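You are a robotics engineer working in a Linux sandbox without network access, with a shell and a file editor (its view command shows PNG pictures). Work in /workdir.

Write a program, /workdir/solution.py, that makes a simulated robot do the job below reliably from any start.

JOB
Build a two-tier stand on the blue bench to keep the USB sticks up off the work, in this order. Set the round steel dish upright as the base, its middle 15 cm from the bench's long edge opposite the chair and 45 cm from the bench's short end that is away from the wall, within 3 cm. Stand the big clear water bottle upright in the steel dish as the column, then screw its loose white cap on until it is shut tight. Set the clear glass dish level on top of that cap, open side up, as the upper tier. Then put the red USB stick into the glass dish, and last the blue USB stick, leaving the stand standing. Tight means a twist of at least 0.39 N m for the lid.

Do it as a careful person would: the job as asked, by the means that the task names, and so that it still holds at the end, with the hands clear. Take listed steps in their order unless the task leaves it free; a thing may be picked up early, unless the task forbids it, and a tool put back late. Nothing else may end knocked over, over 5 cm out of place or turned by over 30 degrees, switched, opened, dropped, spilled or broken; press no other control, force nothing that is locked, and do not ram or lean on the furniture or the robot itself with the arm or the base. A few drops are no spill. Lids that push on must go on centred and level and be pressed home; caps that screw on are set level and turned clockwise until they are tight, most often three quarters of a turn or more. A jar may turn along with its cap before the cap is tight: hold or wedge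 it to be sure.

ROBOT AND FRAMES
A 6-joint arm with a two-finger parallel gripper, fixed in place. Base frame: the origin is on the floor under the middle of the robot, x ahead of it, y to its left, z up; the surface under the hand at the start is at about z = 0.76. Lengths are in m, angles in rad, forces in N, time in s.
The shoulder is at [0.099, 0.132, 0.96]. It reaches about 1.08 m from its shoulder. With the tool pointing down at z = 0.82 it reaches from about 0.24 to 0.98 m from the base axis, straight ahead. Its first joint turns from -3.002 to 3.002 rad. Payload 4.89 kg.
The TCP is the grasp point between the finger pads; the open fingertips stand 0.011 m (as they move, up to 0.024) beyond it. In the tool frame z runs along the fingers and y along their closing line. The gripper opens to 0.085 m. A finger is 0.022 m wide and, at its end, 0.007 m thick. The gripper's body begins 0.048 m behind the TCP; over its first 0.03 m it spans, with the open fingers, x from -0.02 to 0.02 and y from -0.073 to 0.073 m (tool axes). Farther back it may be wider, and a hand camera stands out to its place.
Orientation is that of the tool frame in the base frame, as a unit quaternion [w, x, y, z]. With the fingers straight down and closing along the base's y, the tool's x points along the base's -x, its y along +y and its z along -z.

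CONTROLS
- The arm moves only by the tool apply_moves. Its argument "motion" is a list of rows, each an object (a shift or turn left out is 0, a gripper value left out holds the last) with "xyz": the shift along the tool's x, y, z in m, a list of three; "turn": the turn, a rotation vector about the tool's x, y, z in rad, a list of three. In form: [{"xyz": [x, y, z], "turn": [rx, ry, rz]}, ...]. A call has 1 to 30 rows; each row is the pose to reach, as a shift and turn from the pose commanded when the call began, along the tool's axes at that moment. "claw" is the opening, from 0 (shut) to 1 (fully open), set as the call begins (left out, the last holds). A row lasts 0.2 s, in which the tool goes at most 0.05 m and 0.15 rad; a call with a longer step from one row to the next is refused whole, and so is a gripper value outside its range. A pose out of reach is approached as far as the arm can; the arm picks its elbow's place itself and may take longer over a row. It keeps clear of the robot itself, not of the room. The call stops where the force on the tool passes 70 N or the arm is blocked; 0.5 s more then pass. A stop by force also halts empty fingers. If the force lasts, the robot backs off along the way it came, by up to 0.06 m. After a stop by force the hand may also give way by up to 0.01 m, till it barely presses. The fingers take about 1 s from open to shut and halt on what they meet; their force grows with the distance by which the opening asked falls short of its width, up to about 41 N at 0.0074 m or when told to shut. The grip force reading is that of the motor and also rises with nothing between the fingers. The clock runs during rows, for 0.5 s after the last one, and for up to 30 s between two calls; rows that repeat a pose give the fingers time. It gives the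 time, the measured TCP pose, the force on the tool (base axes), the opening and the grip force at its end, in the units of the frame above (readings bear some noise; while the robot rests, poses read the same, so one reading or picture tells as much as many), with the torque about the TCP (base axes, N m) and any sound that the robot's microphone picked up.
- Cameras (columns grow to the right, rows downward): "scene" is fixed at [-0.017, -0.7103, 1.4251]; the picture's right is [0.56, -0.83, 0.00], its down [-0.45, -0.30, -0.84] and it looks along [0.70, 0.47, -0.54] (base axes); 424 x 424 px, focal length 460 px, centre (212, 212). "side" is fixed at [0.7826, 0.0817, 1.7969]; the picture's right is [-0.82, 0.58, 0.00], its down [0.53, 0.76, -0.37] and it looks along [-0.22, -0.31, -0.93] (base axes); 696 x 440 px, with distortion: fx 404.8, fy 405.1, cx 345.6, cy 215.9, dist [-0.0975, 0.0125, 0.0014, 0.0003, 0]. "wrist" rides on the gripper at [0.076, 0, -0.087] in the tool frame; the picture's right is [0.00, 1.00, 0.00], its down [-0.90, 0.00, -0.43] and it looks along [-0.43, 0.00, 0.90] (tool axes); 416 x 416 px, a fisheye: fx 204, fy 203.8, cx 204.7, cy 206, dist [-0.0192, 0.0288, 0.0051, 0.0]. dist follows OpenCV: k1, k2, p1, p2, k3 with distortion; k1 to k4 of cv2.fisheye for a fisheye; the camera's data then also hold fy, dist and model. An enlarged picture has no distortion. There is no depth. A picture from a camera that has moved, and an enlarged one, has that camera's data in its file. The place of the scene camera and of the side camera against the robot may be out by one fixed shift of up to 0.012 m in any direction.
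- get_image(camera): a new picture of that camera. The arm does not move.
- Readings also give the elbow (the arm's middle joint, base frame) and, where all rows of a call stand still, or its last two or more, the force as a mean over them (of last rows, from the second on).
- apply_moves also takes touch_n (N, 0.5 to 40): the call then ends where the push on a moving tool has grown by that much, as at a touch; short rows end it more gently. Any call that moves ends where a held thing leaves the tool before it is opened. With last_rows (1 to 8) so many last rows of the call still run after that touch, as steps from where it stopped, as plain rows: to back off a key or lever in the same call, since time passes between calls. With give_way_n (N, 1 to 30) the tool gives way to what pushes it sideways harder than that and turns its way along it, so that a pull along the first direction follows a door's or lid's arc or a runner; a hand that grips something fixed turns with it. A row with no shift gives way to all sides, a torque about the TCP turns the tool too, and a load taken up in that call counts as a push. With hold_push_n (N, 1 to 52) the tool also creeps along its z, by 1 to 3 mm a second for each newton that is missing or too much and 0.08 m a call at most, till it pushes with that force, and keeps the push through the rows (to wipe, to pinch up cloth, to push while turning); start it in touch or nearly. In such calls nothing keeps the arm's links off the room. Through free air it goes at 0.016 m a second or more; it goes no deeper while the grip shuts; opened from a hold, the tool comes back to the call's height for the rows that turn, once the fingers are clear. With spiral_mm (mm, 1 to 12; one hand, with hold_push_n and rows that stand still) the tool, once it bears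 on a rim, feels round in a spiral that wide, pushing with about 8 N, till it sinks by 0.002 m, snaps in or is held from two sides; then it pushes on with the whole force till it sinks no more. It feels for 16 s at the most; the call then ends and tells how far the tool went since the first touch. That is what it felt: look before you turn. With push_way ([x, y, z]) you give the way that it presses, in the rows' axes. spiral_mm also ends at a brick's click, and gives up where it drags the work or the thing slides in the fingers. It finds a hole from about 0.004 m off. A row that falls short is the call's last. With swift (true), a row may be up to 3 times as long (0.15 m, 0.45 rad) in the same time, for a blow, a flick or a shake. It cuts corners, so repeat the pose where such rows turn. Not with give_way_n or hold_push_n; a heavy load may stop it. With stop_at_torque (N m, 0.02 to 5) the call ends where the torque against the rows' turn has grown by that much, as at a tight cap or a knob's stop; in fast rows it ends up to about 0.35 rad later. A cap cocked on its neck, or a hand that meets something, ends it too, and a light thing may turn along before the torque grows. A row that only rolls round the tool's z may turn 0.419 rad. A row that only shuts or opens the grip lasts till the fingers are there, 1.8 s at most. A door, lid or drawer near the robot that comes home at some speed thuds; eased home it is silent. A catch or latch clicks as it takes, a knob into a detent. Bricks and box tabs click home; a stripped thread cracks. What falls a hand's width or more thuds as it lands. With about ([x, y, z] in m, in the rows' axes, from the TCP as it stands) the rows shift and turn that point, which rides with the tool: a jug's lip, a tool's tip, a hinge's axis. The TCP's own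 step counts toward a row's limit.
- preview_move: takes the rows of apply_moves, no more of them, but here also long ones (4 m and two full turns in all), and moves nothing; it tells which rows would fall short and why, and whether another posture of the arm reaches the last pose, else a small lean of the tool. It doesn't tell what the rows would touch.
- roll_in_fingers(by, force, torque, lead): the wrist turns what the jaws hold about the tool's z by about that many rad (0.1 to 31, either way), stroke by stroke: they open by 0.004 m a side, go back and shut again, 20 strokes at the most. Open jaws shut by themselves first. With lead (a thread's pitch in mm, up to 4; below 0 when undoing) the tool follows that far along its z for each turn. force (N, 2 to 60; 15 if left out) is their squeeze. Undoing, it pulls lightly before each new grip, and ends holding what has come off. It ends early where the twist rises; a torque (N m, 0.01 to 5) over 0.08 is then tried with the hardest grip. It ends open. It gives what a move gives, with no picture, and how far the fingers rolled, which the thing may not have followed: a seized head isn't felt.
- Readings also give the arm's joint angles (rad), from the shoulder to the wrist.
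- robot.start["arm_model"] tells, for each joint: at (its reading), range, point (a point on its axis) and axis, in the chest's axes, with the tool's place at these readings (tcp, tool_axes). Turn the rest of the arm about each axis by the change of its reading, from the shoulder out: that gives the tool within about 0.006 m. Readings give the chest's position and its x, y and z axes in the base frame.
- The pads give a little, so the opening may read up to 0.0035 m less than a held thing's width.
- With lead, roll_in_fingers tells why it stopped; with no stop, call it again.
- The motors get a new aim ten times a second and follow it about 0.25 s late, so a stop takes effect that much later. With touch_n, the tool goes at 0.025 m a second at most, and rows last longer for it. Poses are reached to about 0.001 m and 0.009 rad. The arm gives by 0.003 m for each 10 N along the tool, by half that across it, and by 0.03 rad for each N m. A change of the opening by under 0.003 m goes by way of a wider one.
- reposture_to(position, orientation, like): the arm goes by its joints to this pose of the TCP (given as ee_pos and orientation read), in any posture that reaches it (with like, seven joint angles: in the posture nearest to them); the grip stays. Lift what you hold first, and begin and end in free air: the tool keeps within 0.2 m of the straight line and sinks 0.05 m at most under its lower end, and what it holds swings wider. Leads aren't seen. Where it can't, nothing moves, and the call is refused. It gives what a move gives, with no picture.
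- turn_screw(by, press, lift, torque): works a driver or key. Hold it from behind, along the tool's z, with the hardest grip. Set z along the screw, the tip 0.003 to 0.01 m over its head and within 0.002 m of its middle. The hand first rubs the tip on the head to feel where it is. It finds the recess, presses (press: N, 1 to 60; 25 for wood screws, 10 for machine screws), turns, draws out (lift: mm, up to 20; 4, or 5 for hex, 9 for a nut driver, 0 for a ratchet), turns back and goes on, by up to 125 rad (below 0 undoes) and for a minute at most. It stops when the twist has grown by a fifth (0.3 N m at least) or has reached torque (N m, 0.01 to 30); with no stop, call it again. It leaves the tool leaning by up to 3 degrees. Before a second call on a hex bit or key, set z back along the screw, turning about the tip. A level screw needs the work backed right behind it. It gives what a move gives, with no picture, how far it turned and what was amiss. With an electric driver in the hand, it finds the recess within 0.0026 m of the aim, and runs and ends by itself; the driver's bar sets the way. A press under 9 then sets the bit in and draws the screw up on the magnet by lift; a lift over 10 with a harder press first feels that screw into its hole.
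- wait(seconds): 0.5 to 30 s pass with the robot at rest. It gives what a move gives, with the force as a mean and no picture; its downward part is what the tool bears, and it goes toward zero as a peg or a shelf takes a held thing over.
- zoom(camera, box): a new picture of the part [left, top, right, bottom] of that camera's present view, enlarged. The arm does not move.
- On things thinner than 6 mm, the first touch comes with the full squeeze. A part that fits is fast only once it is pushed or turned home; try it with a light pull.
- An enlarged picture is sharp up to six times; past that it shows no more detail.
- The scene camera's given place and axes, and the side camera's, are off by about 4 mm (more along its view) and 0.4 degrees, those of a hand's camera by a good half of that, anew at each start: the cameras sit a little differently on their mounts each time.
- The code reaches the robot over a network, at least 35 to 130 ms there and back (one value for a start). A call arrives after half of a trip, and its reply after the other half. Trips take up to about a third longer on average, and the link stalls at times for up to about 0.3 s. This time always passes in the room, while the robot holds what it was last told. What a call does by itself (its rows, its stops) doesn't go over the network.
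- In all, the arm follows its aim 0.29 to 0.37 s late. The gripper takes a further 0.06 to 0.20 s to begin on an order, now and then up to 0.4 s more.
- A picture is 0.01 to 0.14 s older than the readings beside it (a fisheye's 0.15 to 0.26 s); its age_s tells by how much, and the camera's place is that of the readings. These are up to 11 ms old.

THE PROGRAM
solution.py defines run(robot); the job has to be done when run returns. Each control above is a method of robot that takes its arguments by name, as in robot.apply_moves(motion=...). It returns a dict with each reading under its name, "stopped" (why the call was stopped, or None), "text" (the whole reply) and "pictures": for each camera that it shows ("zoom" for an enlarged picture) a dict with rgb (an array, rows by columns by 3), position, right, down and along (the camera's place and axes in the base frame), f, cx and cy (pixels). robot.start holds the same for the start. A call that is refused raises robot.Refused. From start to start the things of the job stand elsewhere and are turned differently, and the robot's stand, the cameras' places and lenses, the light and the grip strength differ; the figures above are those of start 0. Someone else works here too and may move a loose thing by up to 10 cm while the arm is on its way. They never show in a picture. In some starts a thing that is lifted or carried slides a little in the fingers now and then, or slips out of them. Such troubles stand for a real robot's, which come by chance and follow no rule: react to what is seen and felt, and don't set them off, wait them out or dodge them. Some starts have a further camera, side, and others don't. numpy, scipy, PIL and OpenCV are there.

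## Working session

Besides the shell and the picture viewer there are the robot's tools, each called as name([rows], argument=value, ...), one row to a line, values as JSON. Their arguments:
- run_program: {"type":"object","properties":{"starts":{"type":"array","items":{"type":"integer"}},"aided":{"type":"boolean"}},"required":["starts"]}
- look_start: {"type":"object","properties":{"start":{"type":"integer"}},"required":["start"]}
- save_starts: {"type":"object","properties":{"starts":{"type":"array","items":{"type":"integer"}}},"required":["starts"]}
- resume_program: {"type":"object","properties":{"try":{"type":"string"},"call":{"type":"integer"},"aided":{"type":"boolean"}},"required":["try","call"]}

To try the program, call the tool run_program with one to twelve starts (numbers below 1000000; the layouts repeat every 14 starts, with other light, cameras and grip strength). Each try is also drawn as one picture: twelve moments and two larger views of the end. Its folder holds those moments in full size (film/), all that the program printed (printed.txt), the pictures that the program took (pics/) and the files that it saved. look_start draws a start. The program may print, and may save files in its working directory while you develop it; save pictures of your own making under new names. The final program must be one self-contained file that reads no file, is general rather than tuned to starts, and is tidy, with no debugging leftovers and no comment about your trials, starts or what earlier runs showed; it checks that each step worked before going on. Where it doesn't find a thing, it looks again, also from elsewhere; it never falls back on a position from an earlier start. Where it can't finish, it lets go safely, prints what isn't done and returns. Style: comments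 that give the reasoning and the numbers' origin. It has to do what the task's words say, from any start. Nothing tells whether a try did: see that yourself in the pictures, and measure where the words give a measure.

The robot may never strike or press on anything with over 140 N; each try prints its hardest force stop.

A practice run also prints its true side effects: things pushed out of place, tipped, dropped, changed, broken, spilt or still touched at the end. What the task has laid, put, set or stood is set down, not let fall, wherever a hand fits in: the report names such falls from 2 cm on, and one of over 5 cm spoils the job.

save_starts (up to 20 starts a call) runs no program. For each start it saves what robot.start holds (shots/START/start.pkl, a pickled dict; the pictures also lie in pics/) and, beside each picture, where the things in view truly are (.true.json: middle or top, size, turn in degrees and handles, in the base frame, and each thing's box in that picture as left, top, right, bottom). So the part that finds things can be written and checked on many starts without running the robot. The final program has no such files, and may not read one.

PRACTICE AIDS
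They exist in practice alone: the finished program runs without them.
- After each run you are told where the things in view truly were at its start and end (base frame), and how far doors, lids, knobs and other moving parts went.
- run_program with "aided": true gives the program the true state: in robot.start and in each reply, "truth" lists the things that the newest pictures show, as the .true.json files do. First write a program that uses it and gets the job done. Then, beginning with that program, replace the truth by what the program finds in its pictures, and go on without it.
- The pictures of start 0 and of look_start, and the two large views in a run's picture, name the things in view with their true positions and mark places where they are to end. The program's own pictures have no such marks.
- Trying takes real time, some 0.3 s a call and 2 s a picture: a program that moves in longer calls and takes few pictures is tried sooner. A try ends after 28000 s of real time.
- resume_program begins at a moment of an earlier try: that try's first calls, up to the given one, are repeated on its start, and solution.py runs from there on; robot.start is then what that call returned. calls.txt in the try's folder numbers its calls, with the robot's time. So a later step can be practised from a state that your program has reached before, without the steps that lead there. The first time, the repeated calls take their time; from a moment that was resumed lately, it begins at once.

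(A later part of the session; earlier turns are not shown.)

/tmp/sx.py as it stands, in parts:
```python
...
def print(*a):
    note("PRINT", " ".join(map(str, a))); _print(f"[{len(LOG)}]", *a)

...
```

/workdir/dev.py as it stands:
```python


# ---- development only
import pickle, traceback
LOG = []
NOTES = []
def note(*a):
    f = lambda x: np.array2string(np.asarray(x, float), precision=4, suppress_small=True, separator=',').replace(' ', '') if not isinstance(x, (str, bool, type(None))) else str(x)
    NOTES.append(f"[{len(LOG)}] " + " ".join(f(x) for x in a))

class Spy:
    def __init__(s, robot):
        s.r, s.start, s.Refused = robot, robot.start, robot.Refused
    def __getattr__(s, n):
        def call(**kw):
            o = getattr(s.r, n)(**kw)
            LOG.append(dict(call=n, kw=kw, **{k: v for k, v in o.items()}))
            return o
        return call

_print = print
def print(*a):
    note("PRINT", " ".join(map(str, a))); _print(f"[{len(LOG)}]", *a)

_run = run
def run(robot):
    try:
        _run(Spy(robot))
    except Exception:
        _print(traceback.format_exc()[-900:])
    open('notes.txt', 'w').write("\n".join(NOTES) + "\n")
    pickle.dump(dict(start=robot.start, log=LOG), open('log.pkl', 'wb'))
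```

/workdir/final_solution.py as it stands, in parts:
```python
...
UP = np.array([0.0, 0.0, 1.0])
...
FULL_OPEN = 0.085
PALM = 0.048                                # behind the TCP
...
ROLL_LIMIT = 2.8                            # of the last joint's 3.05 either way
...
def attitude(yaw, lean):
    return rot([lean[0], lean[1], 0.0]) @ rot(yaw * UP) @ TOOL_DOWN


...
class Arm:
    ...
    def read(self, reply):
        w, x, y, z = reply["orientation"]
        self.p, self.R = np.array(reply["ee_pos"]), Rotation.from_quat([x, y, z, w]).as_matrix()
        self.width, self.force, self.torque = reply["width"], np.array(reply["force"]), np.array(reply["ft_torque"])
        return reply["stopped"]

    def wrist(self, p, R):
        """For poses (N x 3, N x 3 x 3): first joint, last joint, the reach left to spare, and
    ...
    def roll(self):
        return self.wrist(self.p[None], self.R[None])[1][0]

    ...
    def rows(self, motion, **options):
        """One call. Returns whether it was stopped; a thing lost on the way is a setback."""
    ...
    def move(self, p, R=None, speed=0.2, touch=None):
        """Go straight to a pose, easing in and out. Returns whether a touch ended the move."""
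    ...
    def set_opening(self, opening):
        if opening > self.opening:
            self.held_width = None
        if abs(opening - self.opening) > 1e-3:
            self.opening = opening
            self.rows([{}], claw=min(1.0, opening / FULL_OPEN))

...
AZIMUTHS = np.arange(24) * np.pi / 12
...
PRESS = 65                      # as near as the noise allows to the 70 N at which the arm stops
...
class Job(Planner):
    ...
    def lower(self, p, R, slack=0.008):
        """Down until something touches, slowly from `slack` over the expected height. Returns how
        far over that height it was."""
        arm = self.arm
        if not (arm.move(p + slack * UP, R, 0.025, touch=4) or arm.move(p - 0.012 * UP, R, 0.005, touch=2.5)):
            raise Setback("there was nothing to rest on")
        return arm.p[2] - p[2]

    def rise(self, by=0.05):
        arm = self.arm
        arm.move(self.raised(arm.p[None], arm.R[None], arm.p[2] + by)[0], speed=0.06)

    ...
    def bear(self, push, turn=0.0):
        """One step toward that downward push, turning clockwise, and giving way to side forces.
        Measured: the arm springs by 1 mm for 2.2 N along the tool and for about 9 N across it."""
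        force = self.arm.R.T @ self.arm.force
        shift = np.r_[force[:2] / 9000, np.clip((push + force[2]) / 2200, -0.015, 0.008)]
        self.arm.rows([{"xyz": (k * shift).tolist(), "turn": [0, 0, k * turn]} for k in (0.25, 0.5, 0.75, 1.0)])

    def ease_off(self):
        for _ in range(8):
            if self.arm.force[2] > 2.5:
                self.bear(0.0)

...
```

```bash
cd /workdir && cat exp_palm.py; cat mkx.sh; echo; cat exp_lib.py; echo; for d in 006 007 008; do echo == $d; cut -c1-220 runs/${d}_start0/printed.txt; done
```

```text
def _run(robot):
    J = Job(robot); arm = J.arm
    def show(tag):
        e = LOG[-1]; t = {x['name']: x for x in e.get('truth', []) if 'centre' in x and abs(x['centre'][0]-.81)<.03 and abs(x['centre'][1]+.1)<.03}
        s = ' '.join(f"{k[:3]} {v['centre'][:2]} {v['yaw']} {v['tilt']}" for k, v in t.items())
        yaw = np.degrees(arm.angles(arm.p, arm.R)[0])
        note(tag, arm.p, round(yaw,1), arm.force, arm.torque, arm.width, s)
    top = np.array([0.8085, -0.0996, 0.9558])
    R = attitude(0.7, (0, 0))
    arm.set_opening(FULL_OPEN)
    arm.move(top + 0.05 * UP, R)
    arm.move(top - 0.02 * UP, R, 0.05)
    arm.move(top - 0.085 * UP, R, 0.012, touch=2.5); show('touch')
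    robot.get_image(camera='wrist'); robot.zoom(camera='scene', box=[150,100,350,300])
    for k in range(12):
        J.bear(PRESS, 0.15 * (arm.force[2] > PRESS - 8)); show('twist')
    robot.get_image(camera='wrist')
    J.unload(); show('unl')
    arm.move(top + 0.05 * UP, speed=0.04); show('up')
# sh mkx.sh state.pkl exp.py
cat parts/*.py dev.py exp_lib.py > solution.py
python -c "
import zlib,base64;print('BLOB=',base64.b64encode(zlib.compress(open('$1','rb').read())))" >> solution.py
cat $2 >> solution.py


class Replay:
    class Refused(Exception): pass
        d = pickle.load(open(path, 'rb')); s.start, s.log, s.k = d['start'], d['log'], 0
    def __getattr__(s, n):
        def call(**kw):
            e = s.log[s.k]; s.k += 1
            assert e['call'] == n, (s.k, e['call'], n)
            return e
        return call

def steps_of(job):
    return [("find the things", job.survey, None),
            ("set the steel dish as the base", job.set_base, STEEL),
            ("stand the bottle in it", job.stand_bottle, BOTTLE),
            ("screw the cap on", job.screw_on_cap, CAP),
            ("tighten the cap", job.tighten_cap, CAP),
            ("set the glass dish on the cap", job.set_tier, GLASS),
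            ("put the red stick in", lambda: job.put_in_stick(RED), RED),
            ("put the blue stick in", lambda: job.put_in_stick(BLUE), BLUE)]

def save_state(run, n, out):
    J = Job(Replay(f'/workdir/runs/{run}/log.pkl')); J.work(steps_of(J)[:n])
    r = J.arm.robot; J.arm.robot = None
    st = dict(camera_error=J.arm.camera_error, level=J.level, bench=vars(J.bench), goal=J.goal, field=J.clutter.field,
              things={k: vars(v) for k, v in J.things.items()}, leads={k: [vars(x) for x in v] for k, v in J.leads.items()}, home=J.home)
    pickle.dump(st, open(out, 'wb')); _print('calls', r.k)

def load_state(robot, blob):
    import base64, zlib
    st = pickle.loads(zlib.decompress(base64.b64decode(blob)))
    J = Job(robot); J.arm.camera_error = st['camera_error']; J.level = st['level']; J.bench = Bench(**st['bench']); J.goal = st['goal']
    J.clutter = Clutter.__new__(Clutter); J.clutter.bench = J.bench; J.clutter.field = st['field']; J.home = st['home']
    J.things = {k: Place(**v) for k, v in st['things'].items()}; J.leads = {k: [Place(**x) for x in v] for k, v in st['leads'].items()}
    return J

== 006
start 66.7 [0.7128, -0.1029, 0.9674] F [-0.8, 3.1, 29.4] M [0.02, 0.29, 0.07] w 0.0314 j6 1.138 L ([0.713, -0.104, 0.948], 4.0, 0) B ([0.713, -0.103, 0.858], -68.0, 0) S -84.0  []
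push 69.2 [0.7135, -0.1026, 0.9666] F [-4.7, 1.7, 53.2] M [0.05, 0.16, -0.02] w 0.0314 j6 1.138 L ([0.714, -0.104, 0.948], 4.0, 0) B ([0.714, -0.103, 0.858], -69.0, 0) S -84.0  []
turn 70.8 [0.7136, -0.1026, 0.9661] F [-2.4, 3.5, 51.1] M [0.06, 0.2, 0.04] w 0.0314 j6 1.339 L ([0.714, -0.104, 0.947], -8.0, 0) B ([0.714, -0.103, 0.858], -69.0, 0) S -84.0  []
turn 72.3 [0.7136, -0.1028, 0.9656] F [-3.0, 2.6, 51.3] M [0.06, 0.22, 0.22] w 0.0314 j6 1.532 L ([0.714, -0.104, 0.947], -18.0, 0) B ([0.714, -0.103, 0.858], -69.0, 0) S -84.0  []
turn 73.9 [0.7142, -0.1028, 0.9604] F [-1.2, 1.9, 43.6] M [0.06, 0.14, 0.21] w 0.0309 j6 1.728 L ([0.714, -0.104, 0.947], -22.0, 0) B ([0.714, -0.103, 0.858], -70.0, 0) S -84.0  []
turn 75.5 [0.7148, -0.1035, 0.9586] F [0.6, 2.2, 50.1] M [0.05, 0.2, 0.34] w 0.0309 j6 1.929 L ([0.714, -0.104, 0.947], -30.0, 0) B ([0.715, -0.104, 0.858], -76.0, 0) S -84.0  []
turn 77.0 [0.7147, -0.1043, 0.9579] F [1.3, -0.8, 50.9] M [0.03, 0.16, 0.41] w 0.0309 j6 2.126 L ([0.714, -0.105, 0.947], -40.0, 0) B ([0.715, -0.105, 0.858], -84.0, 0) S -85.0  []
turn 78.6 [0.7147, -0.1039, 0.9576] F [-2.1, -1.1, 52.5] M [0.08, 0.08, 0.41] w 0.0309 j6 2.327 L ([0.714, -0.104, 0.947], -51.0, 0) B ([0.714, -0.105, 0.858], -95.0, 0) S -85.0  []
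turn 80.2 [0.7146, -0.104, 0.9574] F [0.3, -0.1, 51.4] M [0.04, 0.07, 0.46] w 0.0309 j6 2.524 L ([0.714, -0.104, 0.947], -61.0, 0) B ([0.714, -0.104, 0.858], -105.0, 0) S -85.0  []
turn 81.8 [0.7149, -0.1045, 0.957] F [-0.1, 1.3, 49.8] M [0.06, 0.15, 0.42] w 0.0309 j6 2.721 L ([0.714, -0.104, 0.947], -72.0, 0) B ([0.714, -0.104, 0.858], -116.0, 0) S -86.0  []
deeper 82.7 [0.715, -0.1042, 0.957] F [-1.3, -0.3, 51.1] M [0.04, 0.19, 0.25] w 0.0309 j6 2.728 L ([0.715, -0.104, 0.947], -73.0, 0) B ([0.715, -0.104, 0.858], -117.0, 0) S -86.0  []
turn 84.1 [0.7145, -0.1043, 0.9565] F [0.3, -1.1, 52.3] M [0.08, -0.01, 0.43] w 0.0309 j6 2.843 L ([0.714, -0.104, 0.947], -78.0, 0) B ([0.714, -0.104, 0.858], -122.0, 0) S -86.0  []
deeper 85.1 [0.715, -0.1045, 0.9565] F [-2.1, 0.0, 54.1] M [0.06, 0.15, 0.22] w 0.0309 j6 2.85 L ([0.715, -0.104, 0.947], -79.0, 0) B ([0.714, -0.104, 0.858], -123.0, 0) S -86.0  []
turn 86.5 [0.7149, -0.1042, 0.9555] F [-1.1, 1.1, 52.0] M [0.05, 0.03, 0.38] w 0.0309 j6 2.962 L ([0.714, -0.104, 0.947], -84.0, 0) B ([0.714, -0.104, 0.858], -127.0, 0) S -86.0  []
deeper 87.4 [0.7147, -0.1041, 0.9555] F [0.0, 1.5, 54.7] M [0.02, -0.01, 0.23] w 0.0309 j6 2.967 L ([0.714, -0.104, 0.947], -84.0, 0) B ([0.714, -0.104, 0.858], -128.0, 0) S -86.0  []
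turn 88.9 [0.7148, -0.1047, 0.9548] F [0.9, 2.6, 52.6] M [0.03, -0.03, 0.35] w 0.0309 j6 3.047 L ([0.714, -0.105, 0.947], -88.0, 0) B ([0.714, -0.104, 0.858], -131.0, 0) S -87.0  []
== 007
start 68.3 [0.7137, -0.1042, 0.9671] F [0.7, 0.4, 29.2] M [-0.07, 0.32, 0.26] w 0.0314 j6 1.627 L ([0.713, -0.105, 0.947], -24.0, 0) B ([0.714, -0.105, 0.858], -76.0, 0) S -84.0  []
open 71.8 [0.7137, -0.1043, 0.9672] F [0.2, -0.8, -0.6] M [-0.01, 0.02, 0.0] w 0.0504 j6 1.63 L ([0.714, -0.105, 0.948], -25.0, 0) B ([0.714, -0.105, 0.858], -76.0, 0) S -84.0  []
touch 79.1 [0.7124, -0.1051, 0.9798] F [-0.4, 0.1, 1.3] M [0.01, -0.04, -0.02] w 0.0165 j6 3.06 L ([0.714, -0.105, 0.948], -25.0, 0) B ([0.714, -0.105, 0.858], -76.0, 0) S -84.0 stopped in row 3: the force on the tool ch
push 82.1 [0.7135, -0.1049, 0.9781] F [-3.6, 2.9, 50.3] M [0.14, 0.23, 0.01] w 0.0188 j6 3.058 L ([0.715, -0.105, 0.947], -25.0, 0) B ([0.714, -0.105, 0.858], -76.0, 0) S -84.0  []
turn 83.3 [0.7132, -0.1052, 0.9781] F [-2.7, 2.7, 49.3] M [0.14, 0.24, 0.11] w 0.0182 j6 3.06 L ([0.714, -0.105, 0.947], -25.0, 0) B ([0.714, -0.105, 0.858], -76.0, 0) S -84.0  []
turn 84.3 [0.713, -0.106, 0.978] F [-1.5, 3.5, 50.9] M [0.29, 0.22, 0.04] w 0.0182 j6 3.058 L ([0.714, -0.106, 0.947], -25.0, 0) B ([0.714, -0.106, 0.858], -76.0, 0) S -84.0  []
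turn 85.2 [0.7129, -0.1068, 0.978] F [-1.2, 5.9, 48.8] M [0.34, 0.18, 0.02] w 0.0182 j6 3.058 L ([0.714, -0.107, 0.947], -25.0, 0) B ([0.714, -0.106, 0.858], -76.0, 1) S -84.0  []
deeper 86.2 [0.7129, -0.1073, 0.9779] F [-0.6, 5.1, 54.1] M [0.33, 0.17, 0.01] w 0.0189 j6 3.058 L ([0.714, -0.107, 0.947], -25.0, 1) B ([0.714, -0.106, 0.858], -76.0, 1) S -84.0  []
turn 87.2 [0.713, -0.1073, 0.9779] F [-1.1, 5.3, 53.1] M [0.34, 0.18, 0.01] w 0.0189 j6 3.058 L ([0.714, -0.107, 0.947], -25.0, 1) B ([0.714, -0.106, 0.858], -76.0, 1) S -84.0  []
turn 88.4 [0.712, -0.1088, 0.9783] F [0.3, 6.4, 54.0] M [0.47, 0.15, 0.04] w 0.0182 j6 3.056 L ([0.713, -0.108, 0.948], -25.0, 1) B ([0.714, -0.107, 0.858], -77.0, 1) S -84.0  []
deeper 89.4 [0.7124, -0.1091, 0.9782] F [-0.7, 6.3, 57.3] M [0.46, 0.2, 0.03] w 0.0189 j6 3.058 L ([0.714, -0.109, 0.947], -25.0, 1) B ([0.714, -0.107, 0.858], -77.0, 1) S -84.0  []
turn 90.5 [0.7118, -0.1115, 0.9782] F [0.6, 6.8, 56.3] M [0.49, 0.25, 0.06] w 0.0189 j6 3.058 L ([0.713, -0.111, 0.948], -26.0, 1) B ([0.714, -0.109, 0.858], -77.0, 2) S -84.0  []
turn 91.7 [0.7105, -0.1137, 0.9784] F [0.1, 5.6, 59.0] M [0.47, 0.17, 0.1] w 0.0189 j6 3.056 L ([0.712, -0.113, 0.948], -26.0, 2) B ([0.713, -0.11, 0.858], -77.0, 2) S -84.0  []
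up 94.0 [0.7092, -0.1154, 0.9801] F [0.4, -0.1, 1.1] M [0.0, 0.0, 0.02] w 0.0155 j6 3.061 L ([0.717, -0.104, 0.948], -26.0, 1) B ([0.716, -0.105, 0.858], -78.0, 1) S -85.0 stopped in row 6: the held thing left the tool; 
touch 100.1 [0.7164, -0.1061, 0.98] F [0.3, 0.7, 1.3] M [0.0, 0.03, 0.0] w 0.0216 j6 3.061 L ([0.714, -0.106, 0.948], -26.0, 0) B ([0.714, -0.106, 0.858], -78.0, 0) S -85.0 stopped in row 8: the force on the tool changed
push 102.5 [0.7169, -0.1069, 0.9782] F [-3.6, -2.0, 52.0] M [0.04, 0.42, 0.01] w 0.0243 j6 3.061 L ([0.715, -0.106, 0.947], -26.0, 0) B ([0.715, -0.106, 0.858], -78.0, 0) S -85.0  []
turn 103.6 [0.717, -0.1079, 0.978] F [-4.3, 0.0, 53.1] M [0.07, 0.39, 0.03] w 0.0253 j6 3.058 L ([0.716, -0.106, 0.947], -26.0, 0) B ([0.715, -0.106, 0.858], -78.0, 0) S -85.0  []
turn 104.6 [0.7166, -0.1085, 0.9779] F [-4.1, 1.7, 52.1] M [0.11, 0.35, 0.0] w 0.0253 j6 3.056 L ([0.715, -0.107, 0.947], -26.0, 0) B ([0.715, -0.107, 0.858], -78.0, 0) S -85.0  []
turn 105.5 [0.7165, -0.1094, 0.978] F [-2.4, 5.0, 53.2] M [0.27, 0.31, 0.12] w 0.0257 j6 3.058 L ([0.715, -0.108, 0.947], -26.0, 0) B ([0.715, -0.107, 0.858], -78.0, 0) S -85.0  []
deeper 107.2 [0.7165, -0.109, 0.9782] F [-1.8, 3.8, 56.0] M [0.15, 0.37, -0.07] w 0.0245 j6 3.061 L ([0.715, -0.108, 0.947], -26.0, 0) B ([0.715, -0.107, 0.858], -78.0, 0) S -85.0  []
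turn 108.2 [0.7165, -0.109, 0.9782] F [-2.8, 3.8, 56.0] M [0.14, 0.39, -0.01] w 0.0245 j6 3.061 L ([0.715, -0.108, 0.947], -26.0, 0) B ([0.715, -0.107, 0.858], -78.0, 0) S -85.0  []
turn 109.3 [0.7162, -0.111, 0.9783] F [0.2, 6.7, 55.8] M [0.23, 0.32, 0.1] w 0.0248 j6 3.06 L ([0.715, -0.109, 0.947], -27.0, 1) B ([0.715, -0.108, 0.858], -78.0, 1) S -85.0  []
deeper 110.3 [0.7162, -0.1112, 0.9782] F [-1.2, 6.7, 60.6] M [0.33, 0.27, 0.09] w 0.0251 j6 3.061 L ([0.715, -0.109, 0.947], -27.0, 1) B ([0.715, -0.108, 0.858], -78.0, 1) S -85.0  []
turn 111.5 [0.7152, -0.1131, 0.9781] F [1.2, 5.7, 61.2] M [0.4, 0.28, 0.04] w 0.0251 j6 3.054 L ([0.714, -0.111, 0.948], -27.0, 1) B ([0.715, -0.109, 0.858], -78.0, 1) S -85.0  []
turn 112.7 [0.7149, -0.1149, 0.9784] F [0.8, 6.2, 60.0] M [0.36, 0.32, 0.08] w 0.0251 j6 3.054 L ([0.714, -0.112, 0.948], -27.0, 2) B ([0.714, -0.11, 0.858], -78.0, 2) S -85.0  []
up 115.0 [0.7132, -0.1163, 0.9798] F [0.4, 0.5, -0.6] M [0.04, -0.02, 0.0] w 0.0215 j6 3.058 L ([0.715, -0.106, 0.948], -27.0, 0) B ([0.715, -0.107, 0.858], -78.0, 0) S -85.0 stopped in row 6: the held thing left the too
touch 121.1 [0.7142, -0.1064, 0.9802] F [0.1, 0.3, 0.7] M [-0.01, 0.04, -0.03] w 0.0074 j6 3.065 L ([0.715, -0.107, 0.948], -27.0, 0) B ([0.715, -0.107, 0.858], -78.0, 0) S -85.0 stopped in row 8: the force on the tool c
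push 123.4 [0.7157, -0.1068, 0.9787] F [-6.3, -0.3, 50.4] M [0.07, 0.47, 0.01] w 0.0094 j6 3.063 L ([0.717, -0.107, 0.947], -27.0, 0) B ([0.716, -0.107, 0.858], -78.0, 1) S -85.0  []
turn 124.5 [0.7148, -0.1078, 0.9787] F [-4.5, 1.5, 52.1] M [0.11, 0.39, -0.03] w 0.0095 j6 3.06 L ([0.716, -0.107, 0.947], -27.0, 0) B ([0.716, -0.107, 0.858], -78.0, 0) S -85.0  []
turn 125.5 [0.7148, -0.1082, 0.9786] F [-5.5, 3.2, 50.4] M [0.14, 0.39, -0.02] w 0.0095 j6 3.058 L ([0.716, -0.108, 0.947], -27.0, 0) B ([0.716, -0.107, 0.858], -78.0, 0) S -85.0  []
turn 126.5 [0.7147, -0.1086, 0.9786] F [-5.0, 4.2, 50.0] M [0.2, 0.38, -0.03] w 0.0102 j6 3.056 L ([0.716, -0.108, 0.947], -27.0, 0) B ([0.716, -0.108, 0.858], -78.0, 0) S -85.0  []
deeper 127.4 [0.7148, -0.109, 0.9786] F [-4.8, 4.5, 55.0] M [0.25, 0.39, 0.05] w 0.0102 j6 3.06 L ([0.716, -0.108, 0.947], -27.0, 0) B ([0.716, -0.108, 0.858], -78.0, 0) S -85.0  []
turn 128.4 [0.7148, -0.109, 0.9786] F [-4.1, 3.7, 54.9] M [0.25, 0.34, -0.03] w 0.0102 j6 3.061 L ([0.716, -0.108, 0.947], -27.0, 0) B ([0.716, -0.108, 0.858], -79.0, 0) S -85.0  []
turn 129.6 [0.7144, -0.1108, 0.9785] F [-2.3, 4.5, 55.1] M [0.32, 0.34, -0.03] w 0.0104 j6 3.054 L ([0.716, -0.109, 0.947], -27.0, 1) B ([0.716, -0.108, 0.858], -79.0, 1) S -85.0  []
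deeper 130.6 [0.714, -0.1104, 0.9784] F [-2.9, 5.1, 58.4] M [0.35, 0.31, 0.0] w 0.0106 j6 3.054 L ([0.716, -0.109, 0.947], -27.0, 0) B ([0.716, -0.108, 0.858], -79.0, 0) S -85.0  []
turn 131.8 [0.7136, -0.1119, 0.9784] F [-1.9, 7.2, 57.8] M [0.38, 0.33, 0.07] w 0.0106 j6 3.056 L ([0.715, -0.11, 0.947], -27.0, 1) B ([0.716, -0.109, 0.858], -79.0, 1) S -86.0  []
turn 132.9 [0.7131, -0.1143, 0.9789] F [-2.2, 6.9, 59.4] M [0.44, 0.3, 0.11] w 0.0106 j6 3.053 L ([0.715, -0.112, 0.948], -28.0, 1) B ([0.715, -0.11, 0.858], -79.0, 1) S -86.0  []
up 135.1 [0.7116, -0.1149, 0.9807] F [-0.3, 0.6, 0.6] M [-0.02, -0.02, -0.02] w 0.0072 j6 3.06 L ([0.712, -0.115, 0.948], -28.0, 2) B ([0.714, -0.111, 0.859], -79.0, 2) S -86.0 stopped in row 6: the held thing left the t
== 008
start 68.3 [0.7137, -0.1042, 0.9671] F [0.7, 0.4, 29.2] M [-0.07, 0.32, 0.26] w 0.0314 j6 1.627 L ([0.713, -0.105, 0.947], -24.0, 0) B ([0.714, -0.105, 0.858], -76.0, 0) S -84.0  []
open 71.8 [0.7137, -0.1043, 0.9672] F [0.2, -0.8, -0.6] M [-0.01, 0.02, 0.0] w 0.0504 j6 1.63 L ([0.714, -0.105, 0.948], -25.0, 0) B ([0.714, -0.105, 0.858], -76.0, 0) S -84.0  []
touch 82.5 [0.7126, -0.1037, 0.9796] F [-0.8, -0.2, 1.1] M [-0.01, -0.03, -0.01] w 0.0163 j6 -1.553 L ([0.714, -0.105, 0.948], -25.0, 0) B ([0.714, -0.105, 0.858], -76.0, 0) S -84.0 stopped in row 3: the force on the too
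push 85.4 [0.7129, -0.1039, 0.9783] F [-6.0, 2.3, 50.6] M [0.06, 0.27, 0.01] w 0.0172 j6 -1.555 L ([0.716, -0.106, 0.947], -25.0, 0) B ([0.715, -0.105, 0.858], -76.0, 1) S -84.0  []
turn 87.2 [0.7137, -0.1028, 0.9782] F [-3.6, 3.5, 50.4] M [0.11, 0.26, 0.27] w 0.0172 j6 -1.363 L ([0.716, -0.105, 0.947], -35.0, 0) B ([0.716, -0.105, 0.858], -81.0, 0) S -85.0  []
turn 88.8 [0.7151, -0.1029, 0.9781] F [-1.3, 3.8, 52.1] M [0.04, 0.06, 0.46] w 0.0172 j6 -1.164 L ([0.718, -0.106, 0.947], -45.0, 0) B ([0.718, -0.105, 0.858], -88.0, 0) S -90.0  []
turn 90.4 [0.7153, -0.1033, 0.978] F [-1.5, 3.8, 51.5] M [-0.02, 0.14, 0.36] w 0.0176 j6 -0.97 L ([0.718, -0.106, 0.947], -52.0, 0) B ([0.718, -0.106, 0.858], -94.0, 0) S -91.0  []
turn 92.9 [0.7158, -0.1037, 0.978] F [0.6, 2.5, 54.9] M [0.03, 0.1, 0.39] w 0.0181 j6 -0.764 L ([0.718, -0.107, 0.947], -62.0, 0) B ([0.718, -0.106, 0.858], -104.0, 0) S -91.0  []
turn 94.7 [0.7158, -0.1042, 0.9774] F [0.2, 2.1, 56.1] M [0.05, 0.18, 0.38] w 0.0184 j6 -0.569 L ([0.718, -0.106, 0.947], -65.0, 0) B ([0.718, -0.106, 0.858], -106.0, 0) S -92.0  []
turn 97.2 [0.7154, -0.1045, 0.977] F [-0.7, 0.8, 56.8] M [-0.03, 0.22, 0.41] w 0.0192 j6 -0.365 L ([0.718, -0.106, 0.947], -66.0, 0) B ([0.718, -0.106, 0.858], -107.0, 0) S -92.0  []
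turn 98.8 [0.7154, -0.105, 0.9768] F [-0.4, -1.8, 56.8] M [-0.03, 0.21, 0.36] w 0.02 j6 -0.166 L ([0.718, -0.106, 0.947], -67.0, 0) B ([0.718, -0.106, 0.858], -108.0, 0) S -92.0  []
up 102.3 [0.713, -0.1043, 0.9795] F [0.3, -0.1, 0.7] M [-0.03, -0.01, 0.0] w 0.0159 j6 -0.154 L ([0.717, -0.106, 0.947], -68.0, 0) B ([0.718, -0.106, 0.858], -109.0, 0) S -93.0 stopped in row 1: the held thing left the t
touch 110.8 [0.7173, -0.1062, 0.9794] F [-0.1, 0.1, 1.4] M [0.01, -0.01, 0.02] w 0.0221 j6 -1.56 L ([0.718, -0.106, 0.947], -68.0, 0) B ([0.718, -0.106, 0.858], -109.0, 0) S -93.0 stopped in row 8: the force on the tool 
push 113.2 [0.718, -0.1067, 0.9781] F [-5.8, 2.9, 52.0] M [0.15, 0.24, 0.01] w 0.0239 j6 -1.559 L ([0.72, -0.107, 0.947], -68.0, 0) B ([0.719, -0.107, 0.858], -109.0, 1) S -93.0  []
turn 115.0 [0.7192, -0.1057, 0.9782] F [-0.3, 4.3, 50.3] M [0.09, 0.09, 0.38] w 0.0243 j6 -1.377 L ([0.721, -0.106, 0.947], -78.0, 0) B ([0.721, -0.106, 0.858], -119.0, 0) S -100.0  []
turn 116.5 [0.7204, -0.1065, 0.9781] F [-0.2, 2.5, 53.2] M [0.03, 0.0, 0.43] w 0.0246 j6 -1.18 L ([0.722, -0.108, 0.947], -89.0, 0) B ([0.722, -0.107, 0.858], -130.0, 0) S -107.0  []
turn 118.1 [0.7202, -0.1066, 0.9782] F [2.2, 3.9, 51.8] M [0.0, 0.08, 0.42] w 0.0244 j6 -0.979 L ([0.722, -0.108, 0.947], -100.0, 0) B ([0.722, -0.108, 0.858], -141.0, 0) S -108.0  []
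turn 120.9 [0.7204, -0.107, 0.9781] F [0.8, -0.1, 55.3] M [-0.12, 0.0, 0.52] w 0.0245 j6 -0.78 L ([0.722, -0.109, 0.947], -111.0, 0) B ([0.722, -0.109, 0.858], -151.0, 0) S -109.0  []
turn 122.5 [0.7204, -0.1073, 0.9783] F [1.0, 1.3, 55.6] M [-0.1, 0.12, 0.49] w 0.0245 j6 -0.576 L ([0.722, -0.109, 0.947], -123.0, 0) B ([0.722, -0.109, 0.858], -162.0, 0) S -110.0  []
turn 125.0 [0.7203, -0.1078, 0.9782] F [0.5, 2.1, 58.8] M [-0.17, 0.18, 0.5] w 0.0245 j6 -0.382 L ([0.721, -0.109, 0.947], -134.0, 0) B ([0.722, -0.109, 0.858], -174.0, 0) S -111.0  []
turn 126.6 [0.7204, -0.1077, 0.9783] F [0.9, 0.2, 59.5] M [-0.12, 0.2, 0.52] w 0.0238 j6 -0.182 L ([0.721, -0.109, 0.947], -145.0, 0) B ([0.721, -0.109, 0.858], 176.0, 0) S -111.0  []
up 129.3 [0.7186, -0.107, 0.9794] F [0.2, 0.4, 3.1] M [-0.02, -0.04, 0.0] w 0.0218 j6 -0.162 L ([0.719, -0.108, 0.948], -146.0, 1) B ([0.72, -0.108, 0.858], 174.0, 1) S -112.0  []
touch 138.0 [0.7193, -0.1082, 0.9797] F [-0.5, -0.2, 0.9] M [-0.02, 0.0, 0.0] w 0.0078 j6 -1.566 L ([0.721, -0.109, 0.947], -146.0, 0) B ([0.721, -0.109, 0.858], 174.0, 0) S -112.0 stopped in row 8: the force on the tool
push 140.4 [0.7195, -0.1085, 0.9787] F [-3.7, 2.2, 52.3] M [0.14, 0.16, -0.03] w 0.0082 j6 -1.566 L ([0.722, -0.109, 0.947], -146.0, 0) B ([0.722, -0.109, 0.858], 174.0, 0) S -112.0  []
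turn 142.1 [0.7209, -0.1077, 0.9785] F [-2.6, 4.1, 52.0] M [0.07, 0.1, 0.36] w 0.0082 j6 -1.384 L ([0.723, -0.109, 0.947], -156.0, 0) B ([0.723, -0.108, 0.858], 165.0, 0) S -112.0  []
turn 143.6 [0.7214, -0.1084, 0.9788] F [0.6, 3.2, 51.0] M [0.01, -0.02, 0.38] w 0.0084 j6 -1.182 L ([0.724, -0.11, 0.947], -163.0, 0) B ([0.724, -0.109, 0.858], 158.0, 0) S -116.0  []
turn 145.2 [0.7213, -0.108, 0.9787] F [0.2, 3.1, 51.2] M [-0.03, 0.03, 0.4] w 0.0084 j6 -0.976 L ([0.724, -0.11, 0.947], -174.0, 0) B ([0.724, -0.109, 0.858], 147.0, 0) S -117.0  []
turn 147.8 [0.7216, -0.1088, 0.9787] F [1.5, 2.4, 56.5] M [-0.07, 0.11, 0.42] w 0.0085 j6 -0.784 L ([0.724, -0.11, 0.947], 177.0, 1) B ([0.724, -0.11, 0.858], 138.0, 0) S -117.0  []
turn 149.3 [0.7218, -0.109, 0.9784] F [2.5, 0.5, 54.8] M [-0.14, 0.07, 0.41] w 0.0085 j6 -0.579 L ([0.724, -0.11, 0.947], 176.0, 0) B ([0.724, -0.11, 0.858], 136.0, 0) S -118.0  []
turn 151.9 [0.7222, -0.1097, 0.9785] F [2.6, -1.5, 57.3] M [-0.22, 0.17, 0.4] w 0.0087 j6 -0.377 L ([0.723, -0.11, 0.947], 174.0, 1) B ([0.724, -0.11, 0.858], 135.0, 0) S -118.0  []
turn 153.5 [0.7216, -0.1105, 0.9785] F [0.1, -2.2, 58.8] M [-0.25, 0.23, 0.38] w 0.0087 j6 -0.18 L ([0.722, -0.11, 0.947], 168.0, 0) B ([0.723, -0.11, 0.858], 129.0, 0) S -119.0  []
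up 156.2 [0.719, -0.109, 0.9801] F [0.2, -1.1, 4.1] M [-0.03, -0.06, 0.01] w 0.0069 j6 -0.169 L ([0.72, -0.108, 0.948], 167.0, 1) B ([0.721, -0.109, 0.858], 128.0, 1) S -119.0  []
```

```bash
cd /workdir && cat > exp_drag.py <<'E'


class Spy:
    def __init__(s, robot):
        s.r, s.start, s.Refused, s.last = robot, robot.start, robot.Refused, robot.start
    def __getattr__(s, n):
        def call(**kw):
            s.last = getattr(s.r, n)(**kw)
            return s.last
        return call


def run(robot):
    spy = Spy(robot)
    J = Job(spy); arm = J.arm
    here = arm.p.copy()
    def show(tag):
        t = {x['name']: x for x in spy.last.get('truth', []) if 'name' in x}
        def yaw(k):
            c = [x for x in spy.last.get('truth', []) if x.get('name') == k and np.hypot(*(np.array(x.get('centre', x.get('middle')))[:2] - here[:2])) < 0.03]
            return c[0].get('yaw', c[0].get('turn')) if c else None
        a, b = yaw('lid'), yaw('distilled water bottle')
        rel = None if a is None or b is None else (a - b) % 360
        print(tag, 'roll %.2f Fz %.1f Mz %.2f' % (arm.roll(), arm.force[2], arm.torque[2]), 'lid', a, 'bottle', b, 'rel', rel)
    show('start')
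    arm.opening = 0.0
    arm.rows([{"turn": [0, 0, a]} for a in np.linspace(0, 2.8, 30)], hold_push_n=20, stop_at_torque=0.13)
    show('half')
    J.ease_off()
    arm.set_opening(0.05)
    J.rise()
    R = np.array([attitude(a, (0, 0)) for a in AZIMUTHS])
    c = [x for x in spy.last['truth'] if x.get('name') == 'lid' and np.hypot(*(np.array(x['centre'])[:2] - here[:2])) < 0.03][0]['centre']
    p = np.tile(np.array(c) + (0.008 - PALM) * UP, (len(R), 1))
    k = abs(arm.wrist(p, R)[1] + 2.5).argmin()
    arm.set_opening(FULL_OPEN)
    arm.move(p[k] + 0.1 * UP, R[k])
    print('high', J.lower(p[k], R[k]))
    show('touch')
    for _ in range(42):
        if arm.roll() > ROLL_LIMIT:
            break
        J.bear(PRESS, 0.15 if arm.force[2] > PRESS - 8 else 0.0)
        show('turn')
    J.ease_off(); show('eased')
    J.rise(0.08); show('up')
E
cat final_solution.py exp_drag.py > solution.py && python -c "import ast;ast.parse(open('solution.py').read())"
```

```text
(no output)
```

resume_program(try="034_start2022", call=146, aided=true)

```text
start 2022: the program ran to its end; ended at 348 s after 56 calls; force stops 0; side effects: none; picture: runs/035_start2022/film.png
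truly, at the start (base frame, m): steel parts dish middle [0.697, -0.175, 0.768], turned 111.0 degrees; bare bench strip top [0.74, -0.55, 0.76], turned 90.0 degrees; distilled water bottle middle [0.84, 0.08, 0.854], turned 17.0 degrees; glass dish middle [0.678, -0.388, 0.775], turned -20.0 degrees; lid middle [0.72, 0.22, 0.768], turned 90.0 degrees; usb stick middle [0.764, 0.206, 0.764], turned 78.0 degrees; usb stick middle [0.853, -0.187, 0.764], turned 1.0 degrees
truly, at the end (base frame, m): steel parts dish middle [0.759, -0.048, 0.768], turned 116.0 degrees; bare bench strip top [0.74, -0.55, 0.76], turned 90.0 degrees; distilled water bottle middle [0.757, -0.048, 0.858], turned 167.0 degrees; glass dish middle [0.678, -0.388, 0.775], turned -20.0 degrees; lid middle [0.757, -0.048, 0.947], turned 131.0 degrees; usb stick middle [0.764, 0.206, 0.764], turned 78.0 degrees; usb stick middle [0.853, -0.187, 0.764], turned 1.0 degrees; solder reel middle [0.93, 0.03, 0.772], turned 90.0 degrees; lid middle [0.92, -0.285, 0.878], turned 100.0 degrees; battery tester middle [0.975, -0.1, 0.767], turned 90.0 degrees; soldering station plug middle [0.925, 0.16, 0.794], turned 90.0 degrees; battery test button middle [1.009, -0.069, 0.775], slid to -0.0 (shut 0.0, open 0.002); alcohol bottle middle [0.92, -0.285, 0.821], turned 100.0 degrees; soldering station cord middle [1.009, 0.159, 0.781]; soldering iron rest middle [1.105, 0.015, 0.784], turned 90.0 degrees; charging pad plug middle [0.925, 0.3, 0.794], turned 90.0 degrees
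truly, parts that move: battery test button slides from 0 (shut) to 2 (open) mm: -0 at the start, -0 to -0 on the way, -0 at the end; straight tweezers leg turns from 0 (shut) to 2 (open) degrees: -0 at the start, -0 to -0 on the way, -0 at the end

turn roll -2.47 Fz 63.6 Mz 0.04 lid 70.0 bottle 16.0 rel 54.0
turn roll -2.32 Fz 66.9 Mz 0.05 lid 62.0 bottle 16.0 rel 46.0
turn roll -2.17 Fz 64.2 Mz 0.06 lid 53.0 bottle 16.0 rel 37.0
turn roll -2.03 Fz 63.8 Mz 0.06 lid 45.0 bottle 16.0 rel 29.0
turn roll -1.87 Fz 64.5 Mz 0.07 lid 36.0 bottle 15.0 rel 21.0
turn roll -1.72 Fz 66.4 Mz 0.00 lid 28.0 bottle 15.0 rel 13.0
turn roll -1.57 Fz 63.9 Mz 0.04 lid 19.0 bottle 15.0 rel 4.0
turn roll -1.42 Fz 63.0 Mz 0.02 lid 10.0 bottle 15.0 rel 355.0
turn roll -1.27 Fz 66.1 Mz 0.05 lid 2.0 bottle 15.0 rel 347.0
turn roll -1.13 Fz 66.2 Mz 0.10 lid -7.0 bottle 15.0 rel 338.0
turn roll -0.98 Fz 64.1 Mz 0.29 lid -15.0 bottle 15.0 rel 330.0
turn roll -0.83 Fz 64.5 Mz 0.48 lid -23.0 bottle 13.0 rel 324.0
turn roll -0.69 Fz 64.1 Mz 0.50 lid -31.0 bottle 5.0 rel 324.0
turn roll -0.54 Fz 66.1 Mz 0.49 lid -39.0 bottle -3.0 rel 324.0
turn roll -0.39 Fz 64.4 Mz 0.50 lid -47.0 bottle -11.0 rel 324.0
turn roll -0.24 Fz 64.9 Mz 0.45 lid -56.0 bottle -19.0 rel 323.0
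turn roll -0.09 Fz 63.0 Mz 0.45 lid -64.0 bottle -27.0 rel 323.0
turn roll 0.06 Fz 65.9 Mz 0.49 lid -72.0 bottle -36.0 rel 324.0
turn roll 0.21 Fz 66.2 Mz 0.52 lid -80.0 bottle -44.0 rel 324.0
turn roll 0.36 Fz 64.0 Mz 0.43 lid -89.0 bottle -52.0 rel 323.0
turn roll 0.51 Fz 66.1 Mz 0.54 lid -97.0 bottle -60.0 rel 323.0
turn roll 0.66 Fz 65.3 Mz 0.46 lid -105.0 bottle -68.0 rel 323.0
turn roll 0.81 Fz 63.9 Mz 0.47 lid -113.0 bottle -77.0 rel 324.0
turn roll 0.96 Fz 66.3 Mz 0.44 lid -122.0 bottle -85.0 rel 323.0
turn roll 1.11 Fz 64.8 Mz 0.42 lid -130.0 bottle -93.0 rel 323.0
turn roll 1.26 Fz 63.8 Mz 0.54 lid -138.0 bottle -101.0 rel 323.0
turn roll 1.41 Fz 64.4 Mz 0.46 lid -146.0 bottle -110.0 rel 324.0
turn roll 1.56 Fz 66.3 Mz 0.48 lid -154.0 bottle -118.0 rel 324.0
turn roll 1.71 Fz 64.7 Mz 0.46 lid -163.0 bottle -126.0 rel 323.0
turn roll 1.86 Fz 64.7 Mz 0.49 lid -171.0 bottle -134.0 rel 323.0
turn roll 2.01 Fz 64.3 Mz 0.44 lid -179.0 bottle -142.0 rel 323.0
turn roll 2.16 Fz 64.2 Mz 0.49 lid 173.0 bottle -151.0 rel 324.0
turn roll 2.31 Fz 66.4 Mz 0.43 lid 164.0 bottle -159.0 rel 323.0
turn roll 2.46 Fz 65.3 Mz 0.48 lid 156.0 bottle -167.0 rel 323.0
turn roll 2.61 Fz 64.5 Mz 0.51 lid 148.0 bottle -176.0 rel 324.0
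turn roll 2.77 Fz 65.4 Mz 0.49 lid 139.0 bottle 176.0 rel 323.0
turn roll 2.91 Fz 66.0 Mz 0.47 lid 131.0 bottle 168.0 rel 323.0
eased roll 2.93 Fz 0.3 Mz -0.03 lid 131.0 bottle 167.0 rel 324.0
up roll 2.93 Fz -0.7 Mz -0.02 lid 131.0 bottle 167.0 rel 324.0
```

```bash
cd /workdir && cp final_solution.py solution.py && cmp solution.py runs/034_start2023/solution.py && cmp solution.py runs/033_start1000/solution.py && echo "identical to the tried file" && grep -nE "open\(|truth|pickle|imwrite|\.save\(" solution.py; python -c "import ast;ast.parse(open('solution.py').read());print('parses')"; cat runs/033_start*/printed.txt runs/034_start*/printed.txt | sort | uniq -c | sort -rn; echo; grep -L ":" runs/033_start*/printed.txt runs/034_start*/printed.txt | wc -l
```

```text
identical to the tried file
parses
     24 The stand is built.
      3 stand the bottle in it: it slipped out of the fingers
      3 set the steel dish as the base: the fingers missed the steel dish
      2 set the glass dish on the cap: the glass dish has slid in the fingers
      2 put the blue stick in: the fingers missed the blue USB stick
      1 stand the bottle in it: the water bottle has slid in the fingers
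      1 screw the cap on: the cap would not go onto the neck
      1 screw the cap on: the cap jammed on its thread

13
```

View /workdir/runs/034_start2020/film.png

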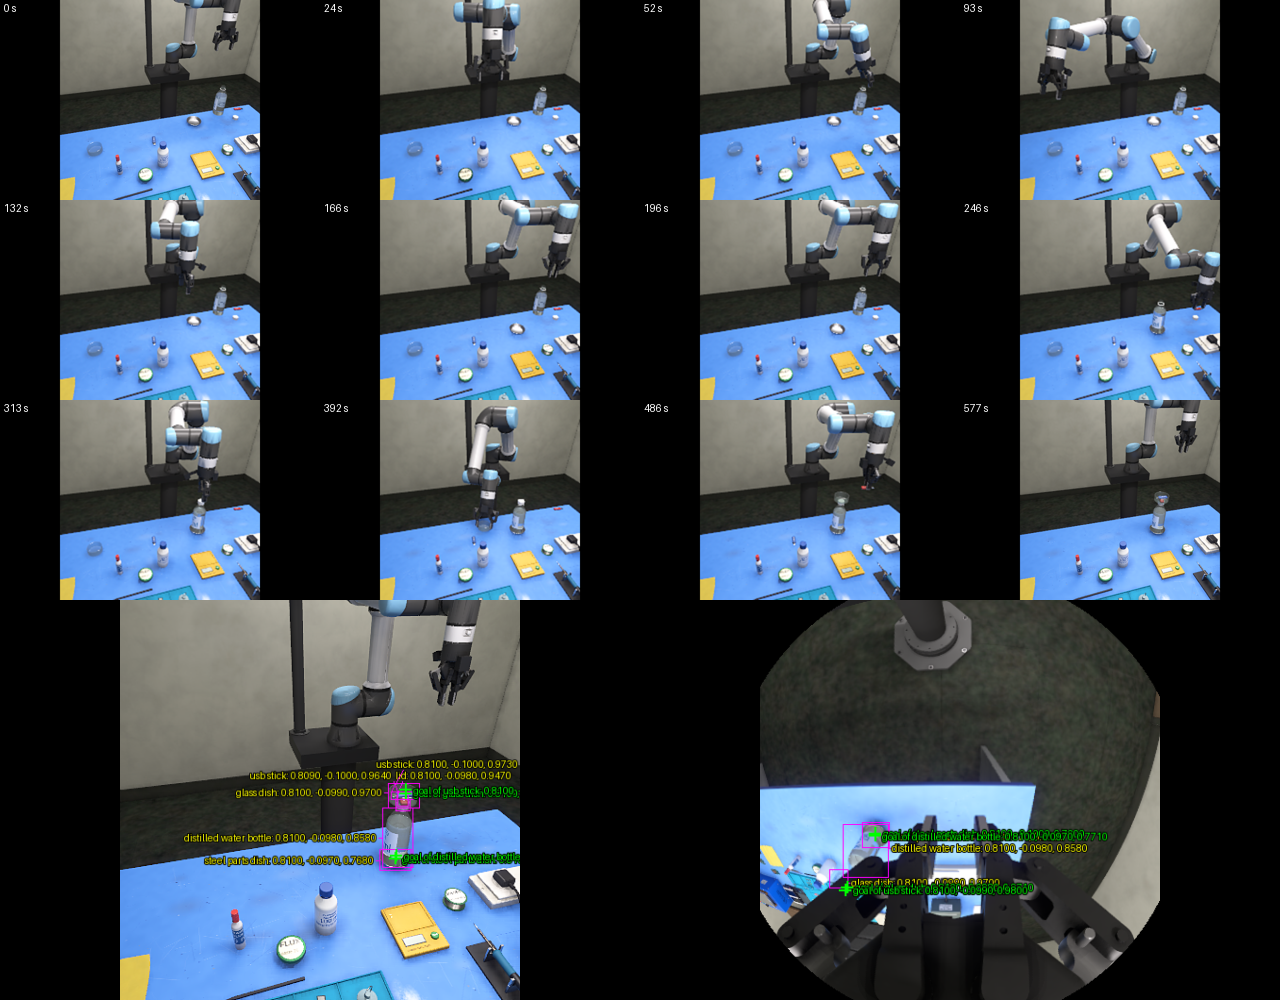

